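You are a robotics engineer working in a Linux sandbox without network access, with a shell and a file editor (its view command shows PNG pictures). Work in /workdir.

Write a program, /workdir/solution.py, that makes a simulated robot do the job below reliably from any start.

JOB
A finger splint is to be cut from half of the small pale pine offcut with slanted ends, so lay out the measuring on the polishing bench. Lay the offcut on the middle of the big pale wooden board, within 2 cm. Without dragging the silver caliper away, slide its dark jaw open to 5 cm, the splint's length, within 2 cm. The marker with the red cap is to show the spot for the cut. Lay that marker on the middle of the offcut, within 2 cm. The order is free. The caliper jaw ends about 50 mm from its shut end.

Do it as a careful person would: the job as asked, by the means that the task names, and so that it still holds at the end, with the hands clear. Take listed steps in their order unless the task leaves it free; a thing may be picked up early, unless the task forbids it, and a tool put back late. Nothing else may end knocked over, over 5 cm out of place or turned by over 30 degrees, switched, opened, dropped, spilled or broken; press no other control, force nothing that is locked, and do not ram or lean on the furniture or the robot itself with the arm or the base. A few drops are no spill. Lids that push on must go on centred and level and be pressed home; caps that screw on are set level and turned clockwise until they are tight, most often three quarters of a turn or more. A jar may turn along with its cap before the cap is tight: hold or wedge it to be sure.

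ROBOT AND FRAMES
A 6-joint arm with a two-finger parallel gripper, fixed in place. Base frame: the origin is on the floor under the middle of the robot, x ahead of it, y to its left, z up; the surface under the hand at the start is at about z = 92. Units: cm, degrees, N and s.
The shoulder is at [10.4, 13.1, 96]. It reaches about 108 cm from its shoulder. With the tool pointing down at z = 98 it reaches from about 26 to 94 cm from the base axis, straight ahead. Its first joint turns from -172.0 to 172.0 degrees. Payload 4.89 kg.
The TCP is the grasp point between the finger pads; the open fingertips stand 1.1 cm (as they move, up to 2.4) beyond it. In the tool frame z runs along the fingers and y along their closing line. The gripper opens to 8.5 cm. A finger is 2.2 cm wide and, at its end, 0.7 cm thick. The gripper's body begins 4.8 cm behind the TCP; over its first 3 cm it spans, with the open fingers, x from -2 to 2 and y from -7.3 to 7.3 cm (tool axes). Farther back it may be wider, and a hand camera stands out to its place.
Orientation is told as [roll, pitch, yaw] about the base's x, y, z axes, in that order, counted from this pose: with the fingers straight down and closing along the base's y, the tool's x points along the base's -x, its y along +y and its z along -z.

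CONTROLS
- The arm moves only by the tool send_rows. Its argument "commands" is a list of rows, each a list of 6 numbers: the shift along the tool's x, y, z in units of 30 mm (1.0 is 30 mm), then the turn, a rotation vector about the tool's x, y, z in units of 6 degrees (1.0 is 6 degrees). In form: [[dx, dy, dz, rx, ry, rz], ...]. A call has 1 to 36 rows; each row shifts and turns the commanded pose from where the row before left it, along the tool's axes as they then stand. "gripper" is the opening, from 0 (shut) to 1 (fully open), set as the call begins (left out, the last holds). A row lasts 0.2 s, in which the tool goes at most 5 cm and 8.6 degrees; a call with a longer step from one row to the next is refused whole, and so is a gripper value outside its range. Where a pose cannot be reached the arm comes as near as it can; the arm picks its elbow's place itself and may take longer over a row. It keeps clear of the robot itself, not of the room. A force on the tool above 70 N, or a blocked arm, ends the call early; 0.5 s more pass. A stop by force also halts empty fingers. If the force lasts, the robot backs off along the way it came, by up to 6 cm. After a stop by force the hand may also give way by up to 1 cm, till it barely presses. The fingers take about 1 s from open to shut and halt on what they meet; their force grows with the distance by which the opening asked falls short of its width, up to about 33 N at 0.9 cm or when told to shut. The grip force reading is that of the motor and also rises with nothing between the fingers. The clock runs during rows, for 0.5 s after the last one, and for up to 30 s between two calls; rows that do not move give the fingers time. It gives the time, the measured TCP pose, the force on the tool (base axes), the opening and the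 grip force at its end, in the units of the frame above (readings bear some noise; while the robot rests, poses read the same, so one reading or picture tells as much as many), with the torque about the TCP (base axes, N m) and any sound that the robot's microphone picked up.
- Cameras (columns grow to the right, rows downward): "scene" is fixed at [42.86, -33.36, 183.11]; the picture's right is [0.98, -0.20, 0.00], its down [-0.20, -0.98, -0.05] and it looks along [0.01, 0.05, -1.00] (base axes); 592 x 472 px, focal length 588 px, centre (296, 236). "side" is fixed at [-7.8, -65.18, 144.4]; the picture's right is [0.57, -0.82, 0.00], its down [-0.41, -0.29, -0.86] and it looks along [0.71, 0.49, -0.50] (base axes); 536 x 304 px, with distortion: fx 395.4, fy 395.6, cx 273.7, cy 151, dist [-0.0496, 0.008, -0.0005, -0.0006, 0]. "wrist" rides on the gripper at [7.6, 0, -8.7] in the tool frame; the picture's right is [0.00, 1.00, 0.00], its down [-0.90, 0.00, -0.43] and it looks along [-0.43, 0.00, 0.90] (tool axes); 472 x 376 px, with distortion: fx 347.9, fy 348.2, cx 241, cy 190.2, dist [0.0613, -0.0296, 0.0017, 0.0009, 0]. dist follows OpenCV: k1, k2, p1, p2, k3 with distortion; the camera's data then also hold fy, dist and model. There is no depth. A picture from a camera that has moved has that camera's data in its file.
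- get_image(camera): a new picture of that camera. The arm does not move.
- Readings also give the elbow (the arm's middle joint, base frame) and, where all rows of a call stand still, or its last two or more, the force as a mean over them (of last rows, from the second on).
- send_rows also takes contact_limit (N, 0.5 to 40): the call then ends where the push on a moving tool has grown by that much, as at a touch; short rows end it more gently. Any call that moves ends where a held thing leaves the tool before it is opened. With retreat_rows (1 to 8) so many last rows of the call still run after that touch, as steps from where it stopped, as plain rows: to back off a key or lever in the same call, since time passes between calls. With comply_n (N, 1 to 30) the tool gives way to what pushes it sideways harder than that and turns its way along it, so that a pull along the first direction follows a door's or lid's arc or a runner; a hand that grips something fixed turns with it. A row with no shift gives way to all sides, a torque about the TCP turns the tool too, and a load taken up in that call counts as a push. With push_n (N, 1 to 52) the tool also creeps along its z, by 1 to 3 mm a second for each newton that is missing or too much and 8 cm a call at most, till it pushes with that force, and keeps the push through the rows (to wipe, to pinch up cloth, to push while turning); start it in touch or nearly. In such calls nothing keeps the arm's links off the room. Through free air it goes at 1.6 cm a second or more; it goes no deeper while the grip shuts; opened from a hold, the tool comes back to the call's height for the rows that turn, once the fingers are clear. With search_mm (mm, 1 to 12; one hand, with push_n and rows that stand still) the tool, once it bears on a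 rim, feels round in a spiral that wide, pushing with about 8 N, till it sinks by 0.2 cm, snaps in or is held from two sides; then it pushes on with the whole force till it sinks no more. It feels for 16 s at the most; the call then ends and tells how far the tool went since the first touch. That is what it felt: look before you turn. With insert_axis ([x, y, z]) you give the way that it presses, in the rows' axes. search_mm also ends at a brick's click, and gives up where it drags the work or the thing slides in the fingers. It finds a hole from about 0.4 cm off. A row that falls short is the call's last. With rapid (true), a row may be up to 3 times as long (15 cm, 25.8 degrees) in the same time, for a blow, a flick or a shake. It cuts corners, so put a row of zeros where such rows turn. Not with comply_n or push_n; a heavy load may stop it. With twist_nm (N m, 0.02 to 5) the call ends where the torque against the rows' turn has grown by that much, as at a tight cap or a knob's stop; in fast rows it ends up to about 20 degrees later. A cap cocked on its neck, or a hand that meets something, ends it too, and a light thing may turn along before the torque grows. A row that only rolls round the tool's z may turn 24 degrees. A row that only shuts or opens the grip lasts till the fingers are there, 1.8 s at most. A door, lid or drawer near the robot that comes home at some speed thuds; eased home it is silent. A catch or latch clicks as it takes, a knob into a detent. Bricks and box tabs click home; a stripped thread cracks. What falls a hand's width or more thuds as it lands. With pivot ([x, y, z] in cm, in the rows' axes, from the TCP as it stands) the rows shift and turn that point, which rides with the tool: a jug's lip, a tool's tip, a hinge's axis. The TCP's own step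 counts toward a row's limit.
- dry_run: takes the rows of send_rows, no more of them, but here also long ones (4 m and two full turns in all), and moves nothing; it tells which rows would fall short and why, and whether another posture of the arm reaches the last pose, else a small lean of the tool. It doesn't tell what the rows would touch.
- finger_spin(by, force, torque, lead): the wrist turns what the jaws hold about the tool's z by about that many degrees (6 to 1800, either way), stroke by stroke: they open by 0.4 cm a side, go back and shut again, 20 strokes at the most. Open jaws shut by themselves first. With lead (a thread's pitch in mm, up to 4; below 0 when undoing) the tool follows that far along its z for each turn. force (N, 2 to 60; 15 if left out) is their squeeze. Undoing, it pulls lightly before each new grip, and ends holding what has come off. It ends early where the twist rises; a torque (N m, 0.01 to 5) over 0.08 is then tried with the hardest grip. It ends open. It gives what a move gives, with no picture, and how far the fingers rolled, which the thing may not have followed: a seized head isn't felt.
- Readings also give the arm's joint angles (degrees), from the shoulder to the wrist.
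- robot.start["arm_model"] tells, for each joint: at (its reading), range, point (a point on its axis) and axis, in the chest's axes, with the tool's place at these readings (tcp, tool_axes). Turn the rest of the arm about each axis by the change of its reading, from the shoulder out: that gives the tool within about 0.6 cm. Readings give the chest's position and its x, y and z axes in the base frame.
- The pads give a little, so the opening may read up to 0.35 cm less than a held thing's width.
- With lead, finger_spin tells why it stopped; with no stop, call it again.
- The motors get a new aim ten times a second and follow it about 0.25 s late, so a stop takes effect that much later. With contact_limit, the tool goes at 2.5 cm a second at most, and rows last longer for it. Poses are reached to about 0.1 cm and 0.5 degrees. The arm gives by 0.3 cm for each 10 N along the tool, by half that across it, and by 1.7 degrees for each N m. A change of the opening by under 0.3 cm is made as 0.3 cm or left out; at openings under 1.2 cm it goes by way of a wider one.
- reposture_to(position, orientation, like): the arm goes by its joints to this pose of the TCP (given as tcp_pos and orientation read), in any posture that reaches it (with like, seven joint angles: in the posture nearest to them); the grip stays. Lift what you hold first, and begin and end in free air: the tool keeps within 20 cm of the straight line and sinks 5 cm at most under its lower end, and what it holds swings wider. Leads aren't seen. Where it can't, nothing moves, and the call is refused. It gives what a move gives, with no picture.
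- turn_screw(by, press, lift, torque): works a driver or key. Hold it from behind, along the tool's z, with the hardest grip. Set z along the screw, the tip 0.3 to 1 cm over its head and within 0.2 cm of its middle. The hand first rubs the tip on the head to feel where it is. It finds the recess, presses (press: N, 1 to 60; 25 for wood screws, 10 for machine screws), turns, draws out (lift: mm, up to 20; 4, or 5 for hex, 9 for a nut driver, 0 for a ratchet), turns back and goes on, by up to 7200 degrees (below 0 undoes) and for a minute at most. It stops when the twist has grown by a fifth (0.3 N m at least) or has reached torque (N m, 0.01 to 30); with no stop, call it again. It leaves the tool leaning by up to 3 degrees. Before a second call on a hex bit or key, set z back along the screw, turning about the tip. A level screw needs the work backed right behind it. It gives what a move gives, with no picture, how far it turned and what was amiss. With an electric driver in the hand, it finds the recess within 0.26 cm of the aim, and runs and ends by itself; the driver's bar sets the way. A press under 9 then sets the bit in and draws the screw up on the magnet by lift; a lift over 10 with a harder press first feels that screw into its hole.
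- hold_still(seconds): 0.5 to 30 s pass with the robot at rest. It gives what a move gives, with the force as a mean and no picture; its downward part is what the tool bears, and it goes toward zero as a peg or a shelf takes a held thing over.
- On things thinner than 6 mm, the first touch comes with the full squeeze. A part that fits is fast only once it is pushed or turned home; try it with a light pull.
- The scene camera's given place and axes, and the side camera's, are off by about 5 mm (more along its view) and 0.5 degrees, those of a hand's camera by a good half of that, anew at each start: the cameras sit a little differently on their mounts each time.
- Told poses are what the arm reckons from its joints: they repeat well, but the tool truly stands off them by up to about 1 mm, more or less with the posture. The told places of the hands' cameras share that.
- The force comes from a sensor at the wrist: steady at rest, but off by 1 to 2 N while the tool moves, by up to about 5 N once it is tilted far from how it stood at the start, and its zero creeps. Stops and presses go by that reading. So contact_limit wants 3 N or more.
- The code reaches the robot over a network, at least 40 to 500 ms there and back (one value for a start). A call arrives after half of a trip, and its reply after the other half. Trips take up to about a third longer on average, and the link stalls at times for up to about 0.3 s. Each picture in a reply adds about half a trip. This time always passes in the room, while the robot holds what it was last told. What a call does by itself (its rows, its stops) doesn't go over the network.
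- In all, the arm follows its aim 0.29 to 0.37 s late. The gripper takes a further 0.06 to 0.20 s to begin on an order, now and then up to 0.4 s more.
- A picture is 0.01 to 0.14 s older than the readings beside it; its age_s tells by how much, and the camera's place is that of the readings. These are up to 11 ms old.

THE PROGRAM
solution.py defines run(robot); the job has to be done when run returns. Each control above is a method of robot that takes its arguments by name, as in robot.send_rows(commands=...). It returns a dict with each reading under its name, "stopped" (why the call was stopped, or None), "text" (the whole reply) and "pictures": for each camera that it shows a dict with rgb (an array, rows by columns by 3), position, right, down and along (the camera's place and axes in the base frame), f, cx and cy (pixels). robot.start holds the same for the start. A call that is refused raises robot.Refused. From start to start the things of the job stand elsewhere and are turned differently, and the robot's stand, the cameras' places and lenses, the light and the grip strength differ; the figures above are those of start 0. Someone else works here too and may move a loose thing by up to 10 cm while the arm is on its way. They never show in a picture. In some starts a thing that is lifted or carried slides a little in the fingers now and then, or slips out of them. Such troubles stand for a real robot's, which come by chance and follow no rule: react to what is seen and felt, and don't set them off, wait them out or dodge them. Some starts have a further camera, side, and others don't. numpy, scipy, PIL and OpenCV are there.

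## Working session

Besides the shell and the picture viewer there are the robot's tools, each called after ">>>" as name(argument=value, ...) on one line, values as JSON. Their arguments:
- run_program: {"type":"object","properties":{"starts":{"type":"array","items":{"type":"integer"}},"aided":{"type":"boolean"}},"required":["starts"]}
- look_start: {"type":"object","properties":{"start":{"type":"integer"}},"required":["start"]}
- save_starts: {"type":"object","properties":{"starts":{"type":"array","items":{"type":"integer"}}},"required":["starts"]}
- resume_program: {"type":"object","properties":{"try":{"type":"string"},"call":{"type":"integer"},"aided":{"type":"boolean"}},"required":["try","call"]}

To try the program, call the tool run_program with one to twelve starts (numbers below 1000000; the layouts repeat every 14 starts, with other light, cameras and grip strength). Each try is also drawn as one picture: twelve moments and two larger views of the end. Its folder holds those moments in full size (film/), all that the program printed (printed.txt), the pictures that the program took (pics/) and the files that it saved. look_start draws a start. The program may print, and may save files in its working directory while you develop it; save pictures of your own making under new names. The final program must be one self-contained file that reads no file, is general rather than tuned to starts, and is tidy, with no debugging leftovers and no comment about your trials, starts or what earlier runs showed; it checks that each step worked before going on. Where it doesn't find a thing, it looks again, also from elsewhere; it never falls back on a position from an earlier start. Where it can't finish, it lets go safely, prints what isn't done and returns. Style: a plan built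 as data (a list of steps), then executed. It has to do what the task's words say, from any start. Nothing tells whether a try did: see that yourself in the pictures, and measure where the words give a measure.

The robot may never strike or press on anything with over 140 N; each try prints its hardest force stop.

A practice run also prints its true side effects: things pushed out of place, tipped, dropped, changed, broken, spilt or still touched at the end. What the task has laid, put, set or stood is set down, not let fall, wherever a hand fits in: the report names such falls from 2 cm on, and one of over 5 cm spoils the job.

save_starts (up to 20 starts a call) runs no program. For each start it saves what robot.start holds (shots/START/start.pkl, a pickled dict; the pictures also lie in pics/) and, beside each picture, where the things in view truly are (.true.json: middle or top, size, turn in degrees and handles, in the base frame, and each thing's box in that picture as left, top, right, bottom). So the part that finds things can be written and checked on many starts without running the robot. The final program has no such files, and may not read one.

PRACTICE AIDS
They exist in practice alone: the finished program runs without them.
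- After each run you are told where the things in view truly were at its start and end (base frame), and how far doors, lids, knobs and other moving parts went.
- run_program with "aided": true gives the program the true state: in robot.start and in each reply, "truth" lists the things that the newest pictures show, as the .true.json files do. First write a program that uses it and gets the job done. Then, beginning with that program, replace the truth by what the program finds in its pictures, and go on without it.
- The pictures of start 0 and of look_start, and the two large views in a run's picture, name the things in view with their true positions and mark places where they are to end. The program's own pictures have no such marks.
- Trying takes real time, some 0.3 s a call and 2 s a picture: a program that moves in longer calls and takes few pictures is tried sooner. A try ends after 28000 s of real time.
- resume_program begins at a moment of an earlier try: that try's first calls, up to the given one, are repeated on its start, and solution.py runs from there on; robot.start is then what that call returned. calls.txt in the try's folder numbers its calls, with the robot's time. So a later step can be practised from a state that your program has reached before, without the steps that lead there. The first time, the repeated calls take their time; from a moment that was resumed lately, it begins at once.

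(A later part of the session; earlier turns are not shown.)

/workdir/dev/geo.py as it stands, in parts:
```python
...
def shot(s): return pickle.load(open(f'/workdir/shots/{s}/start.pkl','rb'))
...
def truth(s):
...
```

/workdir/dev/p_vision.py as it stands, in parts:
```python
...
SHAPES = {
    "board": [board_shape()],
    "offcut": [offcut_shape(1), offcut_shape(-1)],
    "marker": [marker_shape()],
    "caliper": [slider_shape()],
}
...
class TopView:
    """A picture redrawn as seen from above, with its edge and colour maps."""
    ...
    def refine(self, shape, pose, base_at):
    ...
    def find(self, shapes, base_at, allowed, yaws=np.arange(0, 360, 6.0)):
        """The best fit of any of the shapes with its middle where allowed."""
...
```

```bash
cd /workdir; ls; ls dev runs; cat dev/p_head.py; cat dev/p_vision.py
```

```text
dev
pics
runs
shots
solution.py
start0
summ.py
dev:
e1.py
e2.py
e3.py
geo.py
lib.py
mont.py
p_head.py
p_vision.py
t_scene.py

runs:
003_start0
004_start11
007_start11
008_start11
009_start11
010_start11
011_start11
012_start11
"""Lay out the measuring for a finger splint on the polishing bench.

The pine offcut goes on the middle of the board, the red-capped marker across
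the middle of the offcut, and the caliper's jaw is slid open to 5 cm.

Things are found by fitting their outlines to the pictures: roughly with the
scene camera, then closely with the wrist camera. Lengths are in cm, angles in
degrees, forces in N; heights are counted from the bench top.
"""
from dataclasses import dataclass, replace

import cv2
import numpy as np
from scipy.spatial.transform import Rotation

BENCH_Z = 92.0
BASE_AXIS = np.array([6.0, 0.0])
REACH = (28.0, 85.0)
TOOL_DOWN = np.diag([-1.0, 1.0, -1.0])
FULL_OPENING = 8.5

SPLINT_LENGTH = 5.0
JAW_TRAVEL = 13.0


# ---------------------------------------------------------------- geometry

def heading(yaw):
    return np.array([np.cos(np.radians(yaw)), np.sin(np.radians(yaw))])


def wrap(angle, period=360.0):
    return (angle + period / 2) % period - period / 2


def ramp(value, low, high):
    return np.clip((value - low) / (high - low), 0.0, 1.0)


def box(x0, x1, y0, y1):
    return [(x0, y0), (x1, y0), (x1, y1), (x0, y1)]


def fingertip(opening):
    """How far the fingertips stand beyond the TCP at this opening."""
    return np.sqrt(5.715 ** 2 - (opening / 2 - 0.49) ** 2) - 3.25


@dataclass(frozen=True)
class Sighting:
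    """Where a thing lies. `base` is the height of its underside."""
    shape: "Shape"
    x: float
    y: float
    yaw: float
    base: float = 0.0
    score: float = 0.0
    in_view: float = 0.0
    opening: float = 0.0

    @property
    def xy(self):
        return np.array([self.x, self.y])

    def to_base(self, points):
        along, across = heading(self.yaw), heading(self.yaw + 90)
        return self.xy + np.asarray(points, float) @ np.array([along, across])

    def covers(self, x, y, margin=0.0):
        """Whether these places lie within the thing's bounding rectangle."""
        c, s = heading(self.yaw)
        dx, dy = x - self.x, y - self.y
        return ((np.abs(dx * c + dy * s) < self.shape.length / 2 + margin)
                & (np.abs(dy * c - dx * s) < self.shape.width / 2 + margin))


# ------------------------------------------------------------------ shapes

class Shape:
    """A thing's look, as probes in its own frame (x along its length).

    Edge probes ask for a sharp edge of the right direction, spot probes for a
    colour. Each group of probes has a weight in the score.
    """

    def __init__(self, length, width, height, seed, seed_x=0.0):
        self.length, self.width, self.height = length, width, height
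        self.seed, self.seed_x = seed, seed_x
        self.edges = np.zeros((0, 6))
        self.spots = []

    def outline(self, corners, low, top, weight, sides=None):
        """Edges of an upright prism; its corners run anticlockwise."""
        corners = np.array(corners, float)
        probes = []
        for side in range(len(corners)) if sides is None else sides:
            a, b = corners[side], corners[(side + 1) % len(corners)]
            count = max(3, int(np.linalg.norm(b - a) / 0.45))
            normal = np.degrees(np.arctan2(a[0] - b[0], b[1] - a[1]))
            probes += [(*(a + (b - a) * t), normal, low, top, 1.0)
                       for t in (np.arange(count) + 0.7) / (count + 0.4)]
        probes = np.array(probes)
        probes[:, 5] = weight / len(probes)
        self.edges = np.vstack([self.edges, probes])
        return self

    def colour(self, name, xs, ys, z, weight):
        points = np.array([(x, y, z) for x in xs for y in ys], float)
        self.spots.append((name, points, weight / len(points)))
        return self


def board_shape():
    return (Shape(20.0, 10.0, 1.8, "wood")
            .outline(box(-10, 10, -5, 5), 0.0, 1.8, 2.0, sides=(0, 2))
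            .outline(box(-10, 10, -5, 5), 0.0, 1.8, 2.0, sides=(1, 3))
            .colour("wood", np.linspace(-9, 9, 8), (-4, -1.5, 1.5, 4), 1.8, 2.0)
            .colour("bare", np.linspace(-9, 9, 8), (-6.2, 6.2), 0.9, 0.7)
            .colour("bare", (-11.2, 11.2), (-4, -1.5, 1.5, 4), 0.9, 0.7))


def offcut_shape(face):
    """The offcut with one face up (1) or the other (-1); +x is its point."""
    corners = [(-5.0, -1.8), (5.0, -1.8), (2.2, 1.8), (-5.0, 1.2)]
    corners = [(x, y * face) for x, y in corners][::face]
    shape = Shape(10.0, 3.6, 1.9, "wood")
    for side in range(4):
        shape.outline(corners, 0.0, 1.9, 1.0, sides=(side,))
    return (shape
            .colour("wood", (-4.3, -3, -1.5, 1.5, 2.4), (-0.8, 0, 0.8), 1.9, 1.2)
            .colour("bare", (-4, -2, 0, 2, 4), (-2.8, 2.8), 0.9, 0.8))


def marker_shape():
    """The marker; +x is its cap."""
    cap, barrel = box(2.0, 6.9, -0.72, 0.72), box(-6.9, 2.0, -0.62, 0.62)
    return (Shape(13.8, 1.3, 1.4, "red", seed_x=4.4)
            .outline(cap, 0.7, 0.7, 1.0, sides=(0, 2))
            .outline(cap, 0.9, 0.9, 0.8, sides=(1, 3))
            .outline(barrel, 0.7, 0.7, 1.2, sides=(0, 2))
            .outline(barrel, 0.7, 0.7, 0.3, sides=(3,))
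            .colour("red", np.linspace(2.4, 6.5, 6), (-0.35, 0.35), 0.9, 2.0)
            .colour("not red", np.linspace(2.4, 6.5, 5), (-1.3, 1.3), 0.7, 1.0)
            .colour("not red", (1.3, 7.6), (-0.3, 0.3), 0.9, 0.6)
            .colour("white", np.linspace(-6.3, 1.5, 9), (0,), 1.0, 1.2))


def slider_shape():
    """The caliper's dark slider with its blade and some beam; it opens to +x."""
    return (Shape(6.0, 3.0, 1.7, "dark")
            .outline(box(-3, 3, -1.5, 1.5), 0.3, 1.5, 1.4, sides=(0, 2))
            .outline(box(-3, 3, -1.5, 1.5), 0.3, 1.5, 1.2, sides=(1, 3))
            .outline(box(3.4, 9.5, -0.8, 0.8), 0.2, 0.4, 1.8, sides=(0, 2))
            .outline(box(-3.3, -2.1, 1.9, 4.2), 0.2, 0.4, 0.8, sides=(1, 2, 3))
            .colour("dark", (-2.7, -1, 1, 2.7), (-1.25, 0, 1.25), 1.6, 1.0)
            .colour("grey", (-2, 0, 2, 4.5, 7), (-0.5, 0.5), 1.0, 1.0))


def fixed_jaw_shape():
    """The caliper's fixed jaw, in the frame of the slider when that is shut."""
    jaw = box(-4.5, -3.3, -0.8, 4.2)
    return (Shape(1.2, 5.0, 0.4, "grey")
            .outline(jaw, 0.2, 0.4, 2.0, sides=(3,))
            .outline(jaw, 0.2, 0.4, 1.0, sides=(0, 2))
            .outline(box(-4.5, -3.3, 1.6, 4.2), 0.2, 0.4, 1.0, sides=(1,)))


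SHAPES = {
    "board": [board_shape()],
    "offcut": [offcut_shape(1), offcut_shape(-1)],
    "marker": [marker_shape()],
    "caliper": [slider_shape()],
}
FIXED_JAW = fixed_jaw_shape()


# ------------------------------------------------------------------ vision

def project(picture, points):
    """Pixel places of base-frame points, and whether the picture holds them."""
    axes = np.array([picture[key] for key in ("right", "down", "along")])
    local = (points - np.asarray(picture["position"])) @ axes.T
    depth = np.maximum(local[..., 2], 0.1)
    x, y = local[..., 0] / depth, local[..., 1] / depth
    k1, k2, p1, p2, k3 = picture.get("dist", np.zeros(5))
    r2 = np.minimum(x * x + y * y, 1.5)
    gain = 1 + r2 * (k1 + r2 * (k2 + r2 * k3))
    u = x * gain + 2 * p1 * x * y + p2 * (r2 + 2 * x * x)
    v = y * gain + 2 * p2 * x * y + p1 * (r2 + 2 * y * y)
    u = u * picture["f"] + picture["cx"] - 0.5
    v = v * picture.get("fy", picture["f"]) + picture["cy"] - 0.5
    rows, columns = picture["rgb"].shape[:2]
    inside = (u > 1) & (u < columns - 2) & (v > 1) & (v < rows - 2)
    return u.astype(np.float32), v.astype(np.float32), inside


def hand_mask(picture, tcp, axes, opening):
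    """The pixels of a wrist picture that the fingers take up."""
    mask = np.zeros(picture["rgb"].shape[:2], np.uint8)
    tip, half = fingertip(opening), opening / 2
    parts = [((-1.25, 1.25), (half - 0.1, half + 0.9), (tip - 4.2, tip + 0.1)),
             ((-1.1, 1.1), (half, half + 1.5), (tip - 4.2, tip - 1.2)),
             ((-2.0, 2.1), (half + 0.3, half + 4.2), (tip - 7.0, tip - 3.6))]
    for side in (-1, 1):
        for xs, ys, zs in parts:
            corners = np.array([(x, side * y, z) for x in xs for y in ys for z in zs])
            u, v, _ = project(picture, tcp + corners @ axes.T)
            hull = cv2.convexHull(np.stack([u, v], axis=1).astype(np.int32))
            cv2.fillConvexPoly(mask, hull, 1)
    return mask


class TopView:
    """A picture redrawn as seen from above, with its edge and colour maps."""

    LEVEL = 1.5
    DIRECTIONS = 18
    UNSEEN = 0.4

    def __init__(self, picture, centre, half, step, hidden=None):
        self.step = step
        self.origin = np.asarray(centre, float) - half
        self.eye = np.asarray(picture["position"]) - [0, 0, BENCH_Z]
        ticks = np.arange(int(2 * half / step)) * step
        self.x, self.y = np.meshgrid(self.origin[0] + ticks, self.origin[1] + ticks)
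        grid = np.dstack([self.x, self.y, np.full_like(self.x, BENCH_Z + self.LEVEL)])
        u, v, seen = project(picture, grid)
        if hidden is not None:
            seen &= cv2.remap(hidden, u, v, cv2.INTER_NEAREST) == 0
        seen[[0, -1], :] = seen[:, [0, -1]] = False
        self.seen = cv2.erode(seen.astype(np.uint8), np.ones((3, 3))) > 0
        rgb = cv2.GaussianBlur(picture["rgb"].astype(np.float32), (0, 0), 0.6)
        self.rgb = cv2.remap(rgb, u, v, cv2.INTER_LINEAR, borderMode=cv2.BORDER_REPLICATE)
        self.maps = self._colour_maps()
        self.sharp, self.wide = self._edge_maps()

    def _square(self, size):
        side = 2 * int(round(size / self.step / 2)) + 1
        return np.ones((side, side), np.uint8)

    def _colour_maps(self):
        red, green, blue = np.moveaxis(np.log(self.rgb + 8), 2, 0)
        redness, yellowness = red - green, green - blue
        plain = (self.seen & (np.hypot(redness, yellowness) < 0.16)
                 & (green > np.log(50)) & (green < np.log(215)))
        if plain.sum() > 500:
            redness = redness - np.median(redness[plain])
            yellowness = yellowness - np.median(yellowness[plain])
        burnt = ramp(self.rgb[..., :2].min(axis=2), 225, 240) * ramp(yellowness, -0.06, -0.02)
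        wood = ramp(yellowness, 0.05, 0.11) * ramp(redness - yellowness, 0.14, 0.04)
        wood = np.maximum(wood * ramp(redness, -0.16, -0.08), burnt)
        red_cap = ramp(redness - np.abs(yellowness), 0.15, 0.4)
        white = cv2.morphologyEx(blue, cv2.MORPH_TOPHAT, self._square(2.2))
        dark = cv2.morphologyEx(green, cv2.MORPH_BLACKHAT, self._square(4.6))
        grey = ramp(np.maximum(redness, yellowness), 0.12, 0.04)
        return {"wood": wood, "bare": 1 - wood, "red": red_cap, "not red": 1 - red_cap,
                "white": ramp(white, 0.04, 0.2) * grey, "grey": grey,
                "dark": ramp(dark, 0.05, 0.35) * grey}

    def _edge_maps(self):
        """Edge strength by direction; soft shadow borders do not count."""
        logs = np.log(self.rgb + 20)
        channels = np.dstack([logs.mean(axis=2), logs[..., 0] - logs[..., 1],
                              logs[..., 1] - logs[..., 2]])
        tensors = []
        for blur in (0.8, 3.0):
            smooth = cv2.GaussianBlur(channels, (0, 0), blur)
            gx = cv2.Sobel(smooth, cv2.CV_32F, 1, 0, scale=0.4)
            gy = cv2.Sobel(smooth, cv2.CV_32F, 0, 1, scale=0.4)
            tensors.append([(a * b).sum(axis=2) for a, b in ((gx, gx), (gx, gy), (gy, gy))])

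        def slope(tensor, angle):
            c, s = heading(angle).astype(np.float32)
            xx, xy, yy = tensor
            return np.sqrt(np.maximum(c * c * xx + 2 * c * s * xy + s * s * yy, 0))

        sharp, wide = [], []
        for angle in np.arange(self.DIRECTIONS) * 180 / self.DIRECTIONS:
            rise = (slope(tensors[0], angle) - slope(tensors[1], angle)
                    - slope(tensors[0], angle + 90))
            rise = np.maximum(rise, 0) * self.seen
            peak = cv2.dilate(rise, np.ones((3, 3), np.uint8))
            sharp.append(rise / (peak + 0.035))
            wide.append(cv2.dilate(sharp[-1], self._square(0.55)))
        return np.array(sharp), np.array(wide)

    def _cells(self, x, y, z):
        """Flat indices of the cells in which these points show."""
        scale = (self.eye[2] - self.LEVEL) / (self.eye[2] - z)
        size = len(self.seen)
        column = (self.eye[0] + (x - self.eye[0]) * scale - self.origin[0]) / self.step
        row = (self.eye[1] + (y - self.eye[1]) * scale - self.origin[1]) / self.step
        return (np.clip(row + 0.5, 0, size - 1).astype(np.int32) * size
                + np.clip(column + 0.5, 0, size - 1).astype(np.int32))

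    def allow_wood_around(self, board):
        """Wood beside a thing is no sign against it where the board lies."""
        over = board.covers(self.x, self.y, 1.0)
        self.maps["bare"] = np.where(over, 0.8, self.maps["bare"])

    def rate(self, shape, poses, rough=False):
        """Score (0 to 1) and share in view of poses given as x, y, yaw, base."""
        x, y, yaw, base = (poses[:, [i]].astype(np.float32) for i in range(4))
        c, s = np.cos(np.radians(yaw)), np.sin(np.radians(yaw))
        seen = self.seen.ravel()
        every = 3 if rough else 1
        px, py, normal, low, top, weight = shape.edges[::every].T.astype(np.float32)
        ex, ey, normal = x + c * px - s * py, y + s * px + c * py, np.radians(normal + yaw)
        facing = (self.eye[0] - ex) * np.cos(normal) + (self.eye[1] - ey) * np.sin(normal) > 0
        cells = self._cells(ex, ey, base + np.where(facing, low, top))
        layer = np.rint(normal / np.pi * self.DIRECTIONS).astype(np.int32) % self.DIRECTIONS
        values = (self.wide if rough else self.sharp).ravel()[layer * seen.size + cells]
        groups = [(values, cells, weight * every)]
        for name, points, weight in shape.spots:
            px, py, pz = points.T.astype(np.float32)
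            cells = self._cells(x + c * px - s * py, y + s * px + c * py, base + pz)
            groups.append((self.maps[name].ravel()[cells], cells, np.full(len(px), weight)))
        total = sum(w.sum() for _, _, w in groups)
        score = sum(np.where(seen[i], v, self.UNSEEN) @ w for v, i, w in groups)
        return score / total, sum(seen[i] @ w for _, i, w in groups) / total

    def refine(self, shape, pose, base_at):
        pose = np.array(pose[:3], float)
        ticks = np.arange(-3, 4)
        offsets = np.array([(a, b, c) for a in ticks for b in ticks for c in ticks])
        for shift, turn in ((0.15, 1.6), (0.08, 0.8), (0.04, 0.3)):
            poses = pose + offsets * [shift, shift, turn]
            poses = np.column_stack([poses, base_at(poses)])
            score, in_view = self.rate(shape, poses)
            best = np.argmax(score - 1e-5 * np.abs(offsets).sum(axis=1))
            pose = poses[best, :3]
        return Sighting(shape, pose[0], pose[1], wrap(pose[2]), poses[best, 3],
                        score[best], in_view[best])

    def find(self, shapes, base_at, allowed, yaws=np.arange(0, 360, 6.0)):
        """The best fit of any of the shapes with its middle where allowed."""
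        stride = max(1, int(round(0.45 / self.step)))
        seeds = cv2.dilate(self.maps[shapes[0].seed].astype(np.float32), self._square(0.8))
        seeds = ((seeds > 0.5) & self.seen)[::stride, ::stride]
        seed_x, seed_y = self.x[::stride, ::stride][seeds], self.y[::stride, ::stride][seeds]
        fits = []
        for shape in shapes:
            ranked = []
            for yaw in yaws:
                dx, dy = heading(yaw) * shape.seed_x
                poses = np.column_stack([seed_x - dx, seed_y - dy, np.full(len(seed_x), yaw)])
                poses = poses[allowed(poses[:, 0], poses[:, 1])]
                if len(poses):
                    poses = np.column_stack([poses, base_at(poses)])
                    score = self.rate(shape, poses, rough=True)[0]
                    ranked += [(score[i], *poses[i]) for i in np.argsort(-score)[:4]]
            fits += [self.refine(shape, pose[1:], base_at)
                     for pose in sorted(ranked, reverse=True)[:10]]
        return max(fits, key=lambda fit: fit.score, default=None)

    def jaw_opening(self, slider):
        """The slider's sighting with the caliper's opening; None if not seen."""
        openings = np.arange(-0.3, JAW_TRAVEL + 0.3, 0.04)
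        poses = np.array([(*slider.to_base((-gap, 0)), slider.yaw, slider.base)
                          for gap in openings])
        score, in_view = self.rate(FIXED_JAW, poses)
        best = np.argmax(score * (in_view > 0.8))
        if in_view[best] <= 0.8 or score[best] < 0.35:
            return None
        return replace(slider, opening=openings[best])
```

```bash
cd /workdir; cat dev/lib.py; cat dev/e1.py; cat dev/geo.py; cat dev/t_scene.py; cat dev/mont.py
```

```text
import numpy as np, pickle
from scipy.spatial.transform import Rotation as Rot
DOWN=np.diag([-1.,1.,-1.])
def rot_of(o): return Rot.from_euler('xyz',o,degrees=True).as_matrix()@DOWN
def tip(w): return 1.1+np.sqrt(5.715**2-(3.76-(8.5-w)/2)**2)-4.39
class Arm:
    def __init__(s,robot):
        s.r=robot; s.last=robot.start; s.n=0
    @property
    def p(s): return np.array(s.last['tcp_pos'],float)
    @property
    def R(s): return rot_of(s.last['orientation'])
    def log(s,tag):
        l=s.last; print(tag,'t',l['time_s'],l['tcp_pos'],l['orientation'],'F',l['ft_force'],'M',l['moment'],'w',l['width'],l['grasp_force'],'stop',l['stopped'],list(l.get('pictures',{})))
    def rows(s,p,o,step=3.5,turn=7.):
        p=np.array(p,float); R0=s.R; R1=rot_of(o); rv=Rot.from_matrix(R0.T@R1).as_rotvec()
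        n=int(max(1,np.ceil(np.linalg.norm(p-s.p)/step),np.ceil(np.degrees(np.linalg.norm(rv))/turn)))
        out=[]
        for i in range(n):
            Ri=R0@Rot.from_rotvec(rv*i/n).as_matrix()
            out.append(list(Ri.T@(p-s.p)/n/3)+list(np.degrees(rv)/n/6))
        return [[float(x) for x in r] for r in out]
    def go(s,p,o,step=3.5,w=None,tag='go',**kw):
        if w is not None: kw['gripper']=w/8.5
        s.last=s.r.send_rows(commands=s.rows(p,o,step),**kw); s.log(tag); return s.last
    def grip(s,w,n=1):
        s.last=s.r.send_rows(commands=[[0.]*6]*n,gripper=w/8.5); s.log('grip'); return s.last
    def pic(s,cam,tag):
        r=s.r.get_image(camera=cam); s.n+=1
        pickle.dump(dict(r,state={k:v for k,v in s.last.items() if k!='pictures'}),open(f'v{s.n:02d}_{tag}_{cam}.pkl','wb')); return r
def run(robot):
    a=Arm(robot)
    T={}
    for t in robot.start['truth'] if isinstance(robot.start['truth'],list) else robot.start['truth']['things']:
        if t['name']=='marker' and t['centre'][0]>60: continue
        T[t['name']]=t
    off=np.array(T['split pine offcut']['centre']);brd=np.array(T['bare maple board']['centre']);mk=np.array(T['marker']['centre']);jaw=np.array(T['caliper jaw']['centre'])
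    r=a.go([jaw[0]-3,jaw[1],112],[0,0,0]); print(r['text']); print(r.keys())
    r=a.pic('wrist','cal'); print(r.keys(), r['text'])
    a.go([jaw[0],jaw[1],102],[0,0,0]); a.pic('wrist','cal')
    a.go([jaw[0]-.5,jaw[1],98],[0,0,0],w=4.6); a.pic('wrist','cal')
    a.go([jaw[0]-.5,jaw[1],94.9],[0,0,0],step=1,contact_limit=5)
    a.grip(0); a.pic('wrist','calgrip')
    for i in range(5):
        a.go(a.p+[-1,0,0],[0,0,0],step=.25)
        r=a.pic('scene','slide'); print([ (t['name'],t['centre'],t.get('now')) for t in r['truth'] if 'calip' in t['name']])
    a.grip(4.6)
    a.go(a.p+[0,0,12],[0,0,0],w=None); a.grip(8.5); a.pic('wrist','calopen')
    a.go([mk[0],mk[1],106],[0,0,0]); a.pic('wrist','mk')
    a.go([brd[0],brd[1],110],[0,0,0]); a.pic('wrist','brd')
    a.go([off[0],off[1],106],[0,0,0]); a.pic('wrist','off')
    a.go([off[0],off[1],104],[0,0,-90]); a.pic('wrist','off')
    a.go([off[0],off[1],99],[0,0,-90],w=5.5); a.pic('wrist','off')
    a.go([off[0],off[1],94.8],[0,0,-90],step=1,contact_limit=5)
    a.grip(0); a.pic('wrist','offgrip')
    a.go(a.p+[0,0,3],[0,0,-90],step=1); a.pic('wrist','offlift')
    a.go([brd[0],brd[1],a.p[2]],[0,0,-90],step=2); a.pic('wrist','offover')
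    a.go([brd[0],brd[1],96.2],[0,0,-90],step=.2,contact_limit=4)
    a.grip(5); a.go([brd[0],brd[1],106],[0,0,-90]); a.grip(8.5); a.pic('wrist','placed')
    a.go([brd[0],brd[1],106],[0,0,0]); a.pic('wrist','placed')
    a.go([mk[0],mk[1],100],[0,0,-3],w=3.5); a.pic('wrist','mk'); a.pic('scene','placed')
    a.go([mk[0],mk[1],94.6],[0,0,-3],step=1,contact_limit=5)
    a.grip(0); a.pic('wrist','mkgrip')
    a.go(a.p+[0,0,4.6],[0,0,-3],step=1); a.pic('wrist','mklift')
    a.go([brd[0],brd[1],a.p[2]],[0,0,0],step=2); a.pic('wrist','mkover')
    a.go([brd[0],brd[1],97.8],[0,0,0],step=.2,contact_limit=3)
    a.grip(3); a.pic('wrist','mkrel'); a.go([brd[0],brd[1],106],[0,0,0]); a.grip(8.5); a.pic('wrist','done')
    a.last=robot.hold_still(seconds=10); a.pic('wrist','done')
    a.go([35,-15,115],[0,0,0]); a.pic('scene','done')
import numpy as np,cv2,pickle
def KD(p):
    return np.array([[p['f'],0,p['cx']],[0,p.get('fy',p['f']),p['cy']],[0,0,1.]]),np.array(p.get('dist',[0]*5),float)
def proj(p,P):
    P=np.atleast_2d(np.array(P,float)); R=np.array([p['right'],p['down'],p['along']]); C=(P-p['position'])@R.T
    K,D=KD(p); return cv2.projectPoints(C,np.zeros(3),np.zeros(3),K,D)[0][:,0]
def ray(p,uv):
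    K,D=KD(p); n=cv2.undistortPoints(np.array(uv,float).reshape(-1,1,2),K,D)[:,0]
    R=np.array([p['right'],p['down'],p['along']]); return np.c_[n,np.ones(len(n))]@R
def onz(p,uv,z):
    r=ray(p,uv); return p['position']+r*((z-p['position'][2])/r[:,2:3])
def rect(p,x0,x1,y0,y1,z,res):
    X,Y=np.meshgrid(np.arange(x0,x1,res),np.arange(y1,y0,-res)); uv=proj(p,np.c_[X.ravel(),Y.ravel(),np.full(X.size,z)]).reshape(*X.shape,2).astype(np.float32)
    return cv2.remap(p['rgb'],uv[...,0]-.5,uv[...,1]-.5,cv2.INTER_CUBIC)
def shot(s): return pickle.load(open(f'/workdir/shots/{s}/start.pkl','rb'))
def pk(f): return list(pickle.load(open(f,'rb'))['pictures'].values())[0]
import json,glob
def truth(s):
    th=[]
    for f in glob.glob(f'/workdir/shots/{s}/pics/*.true.json'): th+=json.load(open(f))['things']
    T={}
    for t in th:
        if t['name']=='bare maple board': T['board']=t
        if t['name']=='split pine offcut': T['offcut']=t
        if t['name']=='caliper jaw': T['jaw']=t
        if t['name']=='marker' and abs(abs(t['yaw'])-177)<2: T['marker']=t
    return T
ALL=sorted(int(f.split('/')[-2]) for f in glob.glob('/workdir/shots/*/start.pkl'))
import sys,time
from geo import *
exec(open('p_head.py').read()+open('p_vision.py').read())
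def reach(x,y):
    r=np.hypot(x-6,y); return (r>28)&(r<85)&(x>25)
flat=lambda P: np.zeros(len(P))
def one(s):
    T=truth(s); p=shot(s)['pictures']['scene']; t0=time.time()
    c=onz(p,[[p['cx'],p['cy']]],92)[0,:2]
    v=TopView(p,c,48,.16); out=f'{s:6d} '
    B=np.array(T['board']['centre'][:2])
    tr={'board':(B,0),'offcut':(B+[-6,11.2],-90),'marker':(np.array(T['marker']['centre'][:2]) if 'marker' in T else B,177),'caliper':(B+[2.5,-20],180)}
    for n in SHAPES:
        f=v.find(SHAPES[n],flat,reach); e=f.xy-tr[n][0]
        g=v.find(SHAPES[n],flat,lambda x,y: reach(x,y)&(np.hypot(x-tr[n][0][0],y-tr[n][0][1])>(9 if n=='board' else 5)))
        out+=f'| {n[0]} {e[0]:5.1f} {e[1]:5.1f} {wrap(f.yaw-tr[n][1],180 if n=="board" else 360):5.1f} s{f.score:.2f} x{g.score if g else 0:.2f} '
        if n=='caliper':
            o=v.jaw_opening(f); out+=f'{o.opening if o else np.nan:.2f}'
    return out+f' {time.time()-t0:.1f}s'
if __name__=='__main__':
    from multiprocessing import Pool
    cv2.setNumThreads(1)
    for o in Pool(2).imap(one,[int(a) for a in sys.argv[1:]] or ALL): print(o,flush=True)
import sys,cv2,pickle,numpy as np,os
def load(f):
    if f.endswith('.pkl'):
        d=pickle.load(open(f,'rb')); p=list(d['pictures'].values())[0]; return p['rgb'][...,::-1].copy()
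    return cv2.imread(f)
out,cols,sc=sys.argv[1],int(sys.argv[2]),float(sys.argv[3])
ims=[]
for f in sys.argv[4:]:
    im=cv2.resize(load(f),None,fx=sc,fy=sc,interpolation=cv2.INTER_CUBIC if sc>1 else cv2.INTER_AREA); cv2.putText(im,'/'.join(f.split('/')[-3:])[-40:],(4,14),0,.45,(0,255,255),1); ims.append(im)
H=max(i.shape[0] for i in ims);W=max(i.shape[1] for i in ims)
rows=(len(ims)+cols-1)//cols
c=np.zeros((rows*H,cols*W,3),np.uint8)
for k,i in enumerate(ims): c[k//cols*H:k//cols*H+i.shape[0],k%cols*W:k%cols*W+i.shape[1]]=i
cv2.imwrite(out,c)
```

```bash
cd /workdir/dev; cat > t_cal.py <<'E'
import sys
from geo import *
exec(open('p_head.py').read()+open('p_vision.py').read())
flat=lambda P: np.zeros(len(P))
ims=[]
for s in [int(a) for a in sys.argv[1:]]:
    T=truth(s); p=shot(s)['pictures']['scene']; B=np.array(T['board']['centre'][:2]); c=B+[2.5,-20]
    v=TopView(p,c,14,.16)
    f=v.find(SHAPES['caliper'],flat,lambda x,y: np.hypot(x-c[0],y-c[1])<3)
    g=v.refine(SHAPES['caliper'][0],(c[0],c[1],180),flat)
    print(s,c,f and (f.xy-c,f.score), g.xy-c,g.score,g.in_view)
    im=np.hstack([v.rgb[::-1,:,::-1],np.dstack([v.maps['dark'][::-1]*255]*3),np.dstack([v.sharp.max(0)[::-1]*255]*3)])
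    ims.append(im)
ims=[np.hstack(ims[i:i+2]) for i in range(0,len(ims)-1,2)]
cv2.imwrite('/tmp/c.png',cv2.resize(np.vstack(ims).clip(0,255).astype(np.uint8),None,fx=1.4,fy=1.4))
E
python3 t_cal.py 0 3 4 5 10 11 12 15 16 17
```

```text
0 [ 57.5 -52. ] (array([-0.68,  0.45]), np.float64(0.7809715987743434)) [0.26 0.42] 0.658478214253657 0.9999998675452654
3 [ 52.5 -57. ] (array([1.51, 0.07]), np.float64(0.6412701881332137)) [0.45 0.04] 0.7809141832255919 0.9999998675452654
4 [ 57.5 -57. ] (array([-2.19, -0.1 ]), np.float64(0.5548477500178628)) [-0.27  0.09] 0.7257700254787997 0.9999998675452654
5 [ 57.5 -47. ] (array([-0.73, -0.27]), np.float64(0.6584389826444892)) [-0.57 -0.19] 0.6998792360514237 0.9999998675452654
10 [ 57.5 -57. ] (array([ 1.07, -0.23]), np.float64(0.6368773857581226)) [ 0.11 -0.22] 0.7535756519507579 0.9999998675452654
11 [ 52.5 -47. ] (array([-1.75,  0.05]), np.float64(0.5259116771768395)) [0.   0.26] 0.7008567725378256 0.9999998675452654
12 [ 57.5 -47. ] (array([ 0.32, -0.23]), np.float64(0.6132692055443251)) [0.25 0.04] 0.6825987038072029 0.9999998675452654
15 [ 57.5 -57. ] (array([0.28, 0.21]), np.float64(0.749547942804539)) [0.27 0.22] 0.7418149856496885 0.9999998675452654
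16 [ 57.5 -52. ] (array([-0.23, -0.75]), np.float64(0.6470527989745366)) [-0.26 -0.53] 0.6512617298601583 0.9999998675452654
17 [ 52.5 -57. ] (array([ 1.02, -0.45]), np.float64(0.6509483511419966)) [-0.22 -0.45] 0.7743003939601171 0.9999998675452654
```

View /tmp/c.png

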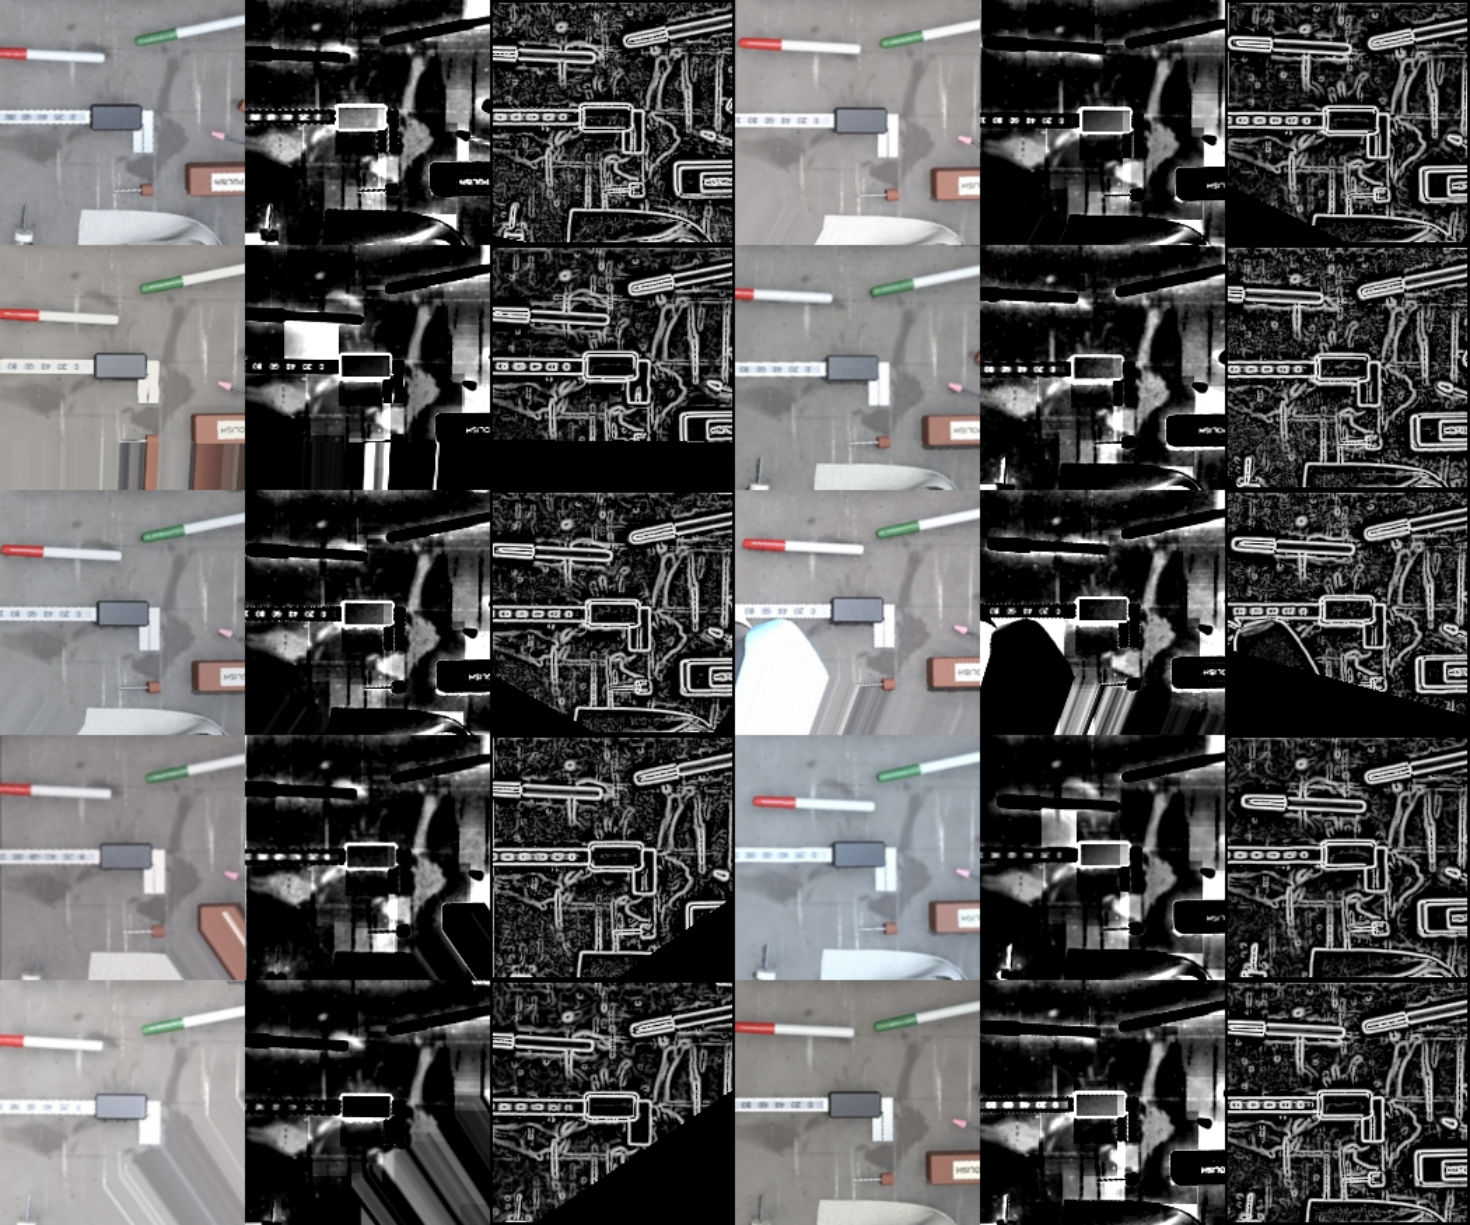

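```bash
cd /workdir/dev; sed -i 's/Shape(6.0, 3.0, 1.7, "dark")/Shape(6.0, 3.0, 1.7, "dark", seed_x=2.8)/' p_vision.py; OMP_NUM_THREADS=1 python3 t_scene.py $(seq 0 41)
```

```text
     0 | b  -0.9   0.0   0.0 s0.90 x0.54 | o  -0.6   0.2  -0.1 s0.81 x0.73 | m  -0.7   0.3  -0.6 s0.85 x0.67 | c  -0.8   0.4   1.0 s0.80 x0.54 -0.02 2.7s
     1 | b   0.5   0.2   0.0 s0.91 x0.55 | o   0.4   0.3  -0.1 s0.89 x0.70 | m   0.3   0.1   0.3 s0.87 x0.65 | c   0.4   0.2   1.2 s0.79 x0.51 0.06 2.4s
     2 | b   0.1  -0.6   0.2 s0.91 x0.54 | o   0.0  -0.5   0.4 s0.84 x0.72 | m   0.0  -0.7   0.6 s0.84 x0.66 | c   0.3  -0.6   1.0 s0.78 x0.55 -0.18 2.4s
     3 | b   0.6   0.1  -0.1 s0.90 x0.53 | o   0.4   0.4  -0.1 s0.77 x0.65 | m   0.3   0.1  -0.5 s0.86 x0.72 | c   0.4   0.1   0.4 s0.79 x0.59 0.02 2.1s
     4 | b  -0.2   0.1   0.0 s0.83 x0.55 | o  -0.2   0.3   0.6 s0.88 x0.64 | m  -0.4   0.0   0.1 s0.85 x0.79 | c  -0.3  -0.1   0.3 s0.75 x0.54 0.06 2.1s
     5 | b  -0.5  -0.3  -0.2 s0.84 x0.49 | o  -0.6  -0.2  -0.6 s0.74 x0.65 | m  -0.7  -0.2  -0.2 s0.86 x0.64 | c  -0.6  -0.1   0.8 s0.70 x0.59 -0.06 2.9s
     6 | b  -0.8  -0.1   0.0 s0.83 x0.49 | o  -0.7   0.1  -0.2 s0.78 x0.68 | m  -1.0   0.1   0.1 s0.83 x0.58 | c  -0.9   0.2   0.6 s0.72 x0.59 -0.26 2.5s
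     7 | b   0.4  -1.2   0.0 s0.91 x0.49 | o   0.2  -1.3   0.0 s0.84 x0.70 | m   0.3  -1.5   0.4 s0.87 x0.73 | c   0.5  -1.3  -0.8 s0.66 x0.53 0.02 2.0s
     8 | b   0.3  -0.6   0.0 s0.88 x0.49 | o   0.5  -0.4   0.2 s0.80 x0.72 | m   0.3  -0.6  -0.1 s0.86 x0.59 | c   0.3  -0.6   0.0 s0.67 x0.49 -0.14 1.7s
     9 | b  -0.9  -0.3   0.3 s0.90 x0.56 | o  -1.1  -0.5  -0.1 s0.86 x0.74 | m  -1.0  -0.6   0.4 s0.86 x0.73 | c  -0.7  -0.5   0.5 s0.71 x0.48 -0.22 2.0s
    10 | b  -0.2  -0.6  -0.1 s0.78 x0.50 | o   0.1  -0.7  -0.5 s0.79 x0.63 | m   0.1  -0.3   0.1 s0.87 x0.79 | c   0.0  -0.3   0.0 s0.75 x0.63 -0.02 2.2s
    11 | b   0.1   0.2   0.0 s0.91 x0.52 | o   0.1   0.2   0.1 s0.84 x0.64 | m  -0.1   0.1   0.1 s0.87 x0.64 | c   0.0   0.3   1.1 s0.72 x0.61 -0.14 3.1s
    12 | b   0.4   0.2  -0.1 s0.76 x0.49 | o  27.5  17.6 -76.4 s0.64 x0.64 | m  -0.0   0.0   0.1 s0.84 x0.71 | c   0.3  -0.1   0.2 s0.71 x0.52 0.02 2.6s
    13 | b   0.1  -0.4  -0.5 s0.92 x0.53 | o   0.1  -0.2  -0.3 s0.85 x0.71 | m  -0.2  -0.4  -0.3 s0.82 x0.75 | c  -0.1  -0.4   0.7 s0.77 x0.54 -0.02 2.8s
    14 | b  -0.1   0.2   0.0 s0.90 x0.49 | o  -0.2   0.0   0.2 s0.86 x0.71 | m  -0.1   0.0   0.5 s0.85 x0.62 | c   0.1   0.1   0.4 s0.71 x0.55 -0.18 2.2s
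    15 | b   0.2   0.3   0.0 s0.88 x0.50 | o  -0.0   0.3  -0.2 s0.79 x0.64 | m   0.1   0.1  -0.3 s0.84 x0.72 | c   0.2   0.2   1.3 s0.72 x0.56 0.10 2.4s
    16 | b  -0.1  -0.7  -0.3 s0.87 x0.49 | o  -0.1  -0.4   0.3 s0.82 x0.64 | m  -0.3  -0.5  -0.3 s0.86 x0.62 | c  -0.3  -0.7   0.3 s0.66 x0.53 0.14 2.4s
    17 | b  -0.4  -0.3   0.2 s0.94 x0.54 | o  -0.4   0.1  -0.1 s0.81 x0.69 | m  -0.5  -0.4  -0.1 s0.86 x0.78 | c  -0.3  -0.4   0.8 s0.80 x0.49 0.06 2.6s
    18 | b   0.2   0.3   0.0 s0.89 x0.47 | o   0.3   0.5  -0.3 s0.87 x0.69 | m   0.1   0.1   0.1 s0.87 x0.62 | c   0.3   0.2   0.0 s0.76 x0.49 -0.14 2.1s
    19 | b  -0.4   0.4  -0.3 s0.92 x0.49 | o  -0.4   0.7   0.3 s0.89 x0.74 | m  -0.7   0.4  -0.1 s0.85 x0.60 | c  -0.6   0.3  -0.2 s0.78 x0.46 -0.02 1.7s
    20 | b   0.4  -0.8   0.0 s0.91 x0.53 | o   0.3  -0.7  -0.9 s0.81 x0.72 | m   0.5  -0.8   0.9 s0.85 x0.62 | c   0.6  -0.6   1.0 s0.80 x0.54 -0.18 2.1s
    21 | b  -1.2   0.7   0.0 s0.91 x0.55 | o  -1.4   0.8   0.0 s0.81 x0.64 | m  -1.3   0.8   0.3 s0.85 x0.64 | c  -1.1   1.0   0.8 s0.74 x0.61 -0.02 2.5s
    22 | b  -0.7   0.2  -0.1 s0.90 x0.49 | o  17.4   1.1 -99.2 s0.70 x0.70 | m  -0.9   0.2   0.1 s0.86 x0.61 | c  -0.7   0.0   0.0 s0.77 x0.53 -0.02 2.5s
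    23 | b   0.3  -0.2   0.0 s0.87 x0.52 | o   0.3   0.1  -0.3 s0.83 x0.62 | m   0.2  -0.4   0.2 s0.85 x0.65 | c   0.5  -0.4   0.4 s0.79 x0.51 0.10 1.7s
    24 | b   0.5  -0.2   0.0 s0.90 x0.55 | o   0.4  -0.0  -0.3 s0.86 x0.66 | m   0.3  -0.2  -0.1 s0.86 x0.61 | c   0.5  -0.2   0.9 s0.82 x0.53 -0.18 2.0s
    25 | b   1.1   0.0   0.3 s0.87 x0.52 | o   0.9   0.1   0.1 s0.86 x0.63 | m   0.9  -0.1   0.5 s0.86 x0.65 | c   1.1   0.0   1.6 s0.78 x0.52 0.02 1.6s
    26 | b  -0.0  -0.1   0.2 s0.86 x0.49 | o  -0.0  -0.1  -0.7 s0.86 x0.73 | m  -0.1  -0.2   0.4 s0.85 x0.67 | c   0.0  -0.1   0.0 s0.66 x0.52 -0.26 2.2s
    27 | b   0.2  -0.3   0.0 s0.81 x0.44 | o   0.1   0.1  -0.4 s0.85 x0.63 | m   0.1  -0.2   0.7 s0.86 x0.60 | c   0.3  -0.3   0.0 s0.76 x0.50 -0.02 1.5s
    28 | b   0.2  -0.3   0.0 s0.92 x0.52 | o   0.1  -0.2  -0.5 s0.82 x0.72 | m   0.1  -0.4   0.4 s0.86 x0.63 | c   0.2  -0.3   0.9 s0.81 x0.55 -0.18 2.5s
    29 | b  -0.3  -0.2   0.1 s0.90 x0.53 | o  -0.2  -0.1   0.6 s0.71 x0.62 | m  -0.4  -0.2   0.5 s0.85 x0.66 | c  -0.3  -0.2   0.4 s0.78 x0.54 0.06 3.4s
    30 | b   0.5  -0.8   0.0 s0.88 x0.57 | o   0.2  -0.8   0.3 s0.84 x0.61 | m   0.3  -1.0   0.6 s0.85 x0.79 | c   0.3  -1.0   0.6 s0.79 x0.63 -0.02 3.0s
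    31 | b  -1.2  -0.2   0.0 s0.89 x0.48 | o  -1.0   0.1  -0.2 s0.88 x0.68 | m  -1.2  -0.2   0.3 s0.84 x0.59 | c  -1.0  -0.2   1.1 s0.76 x0.52 0.02 2.0s
    32 | b  -0.1   1.3   0.0 s0.93 x0.59 | o  -0.3   1.5  -0.2 s0.83 x0.65 | m  -0.3   1.0   0.5 s0.86 x0.66 | c   0.1   1.1   1.4 s0.77 x0.58 -0.18 2.3s
    33 | b   0.6  -1.1  -0.3 s0.81 x0.51 | o   0.7  -1.0  -0.1 s0.77 x0.61 | m   0.5  -1.1  -0.3 s0.86 x0.69 | c   0.5  -1.0   0.8 s0.77 x0.54 0.02 2.2s
    34 | b   1.0   0.9   0.0 s0.88 x0.47 | o   0.8   0.8   0.7 s0.85 x0.69 | m   0.7   0.5   0.2 s0.85 x0.62 | c   0.9   0.7   1.2 s0.76 x0.52 0.02 2.4s
    35 | b   1.0   0.0   0.1 s0.91 x0.63 | o   0.8  -0.0   0.1 s0.80 x0.73 | m   1.0  -0.0   0.5 s0.87 x0.67 | c   1.1   0.1   1.2 s0.76 x0.57 -0.18 3.3s
    36 | b   0.4   0.6   0.0 s0.80 x0.47 | o   0.5   0.4   0.0 s0.85 x0.71 | m   0.3   0.6   0.0 s0.86 x0.58 | c   0.4   0.7   0.1 s0.76 x0.47 -0.22 1.8s
    37 | b   0.2   0.0   0.3 s0.88 x0.48 | o   0.3   0.4  -1.1 s0.86 x0.69 | m   0.1   0.1   0.2 s0.83 x0.65 | c   0.2   0.1   0.0 s0.78 x0.49 0.02 2.1s
    38 | b  -0.3  -0.8   0.0 s0.83 x0.48 | o  -0.4  -0.6   0.5 s0.86 x0.65 | m  -0.4  -0.6  -0.6 s0.85 x0.76 | c  -0.4  -0.5   1.1 s0.74 x0.59 0.06 2.6s
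    39 | b  -0.8  -1.5   0.3 s0.89 x0.51 | o  -0.9  -1.3   0.7 s0.88 x0.63 | m  -1.0  -1.4   0.1 s0.86 x0.64 | c  -0.8  -1.2   2.2 s0.68 x0.52 0.06 2.6s
    40 | b   0.3   0.1   0.1 s0.88 x0.56 | o   0.4   0.2   0.3 s0.86 x0.71 | m   0.4   0.1   0.6 s0.86 x0.77 | c   0.6   0.1   0.9 s0.81 x0.62 -0.22 3.3s
    41 | b  -0.3  -0.7   0.0 s0.89 x0.52 | o  -0.4  -0.4   0.7 s0.87 x0.70 | m  -0.4  -0.7   0.8 s0.87 x0.61 | c  -0.2  -0.8   0.3 s0.77 x0.55 -0.18 2.0s
```

```bash
cd /workdir; ls runs/003_start0; python3 dev/mont.py /tmp/m.png 4 0.8 $(ls runs/003_start0/v*wrist.pkl | head -24)
```

```text
calls.txt
film
film.png
pics
printed.txt
solution.py
v01_cal_wrist.pkl
v02_cal_wrist.pkl
v03_cal_wrist.pkl
v04_calgrip_wrist.pkl
v05_slide_scene.pkl
v06_slide_scene.pkl
v07_slide_scene.pkl
v08_slide_scene.pkl
v09_slide_scene.pkl
v10_calopen_wrist.pkl
v11_mk_wrist.pkl
v12_brd_wrist.pkl
v13_off_wrist.pkl
v14_off_wrist.pkl
v15_off_wrist.pkl
v16_offgrip_wrist.pkl
v17_offlift_wrist.pkl
v18_offover_wrist.pkl
v19_placed_wrist.pkl
v20_placed_wrist.pkl
v21_mk_wrist.pkl
v22_placed_scene.pkl
v23_mkgrip_wrist.pkl
v24_mklift_wrist.pkl
v25_mkover_wrist.pkl
v26_mkrel_wrist.pkl
v27_done_wrist.pkl
v28_done_wrist.pkl
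v29_done_scene.pkl
```

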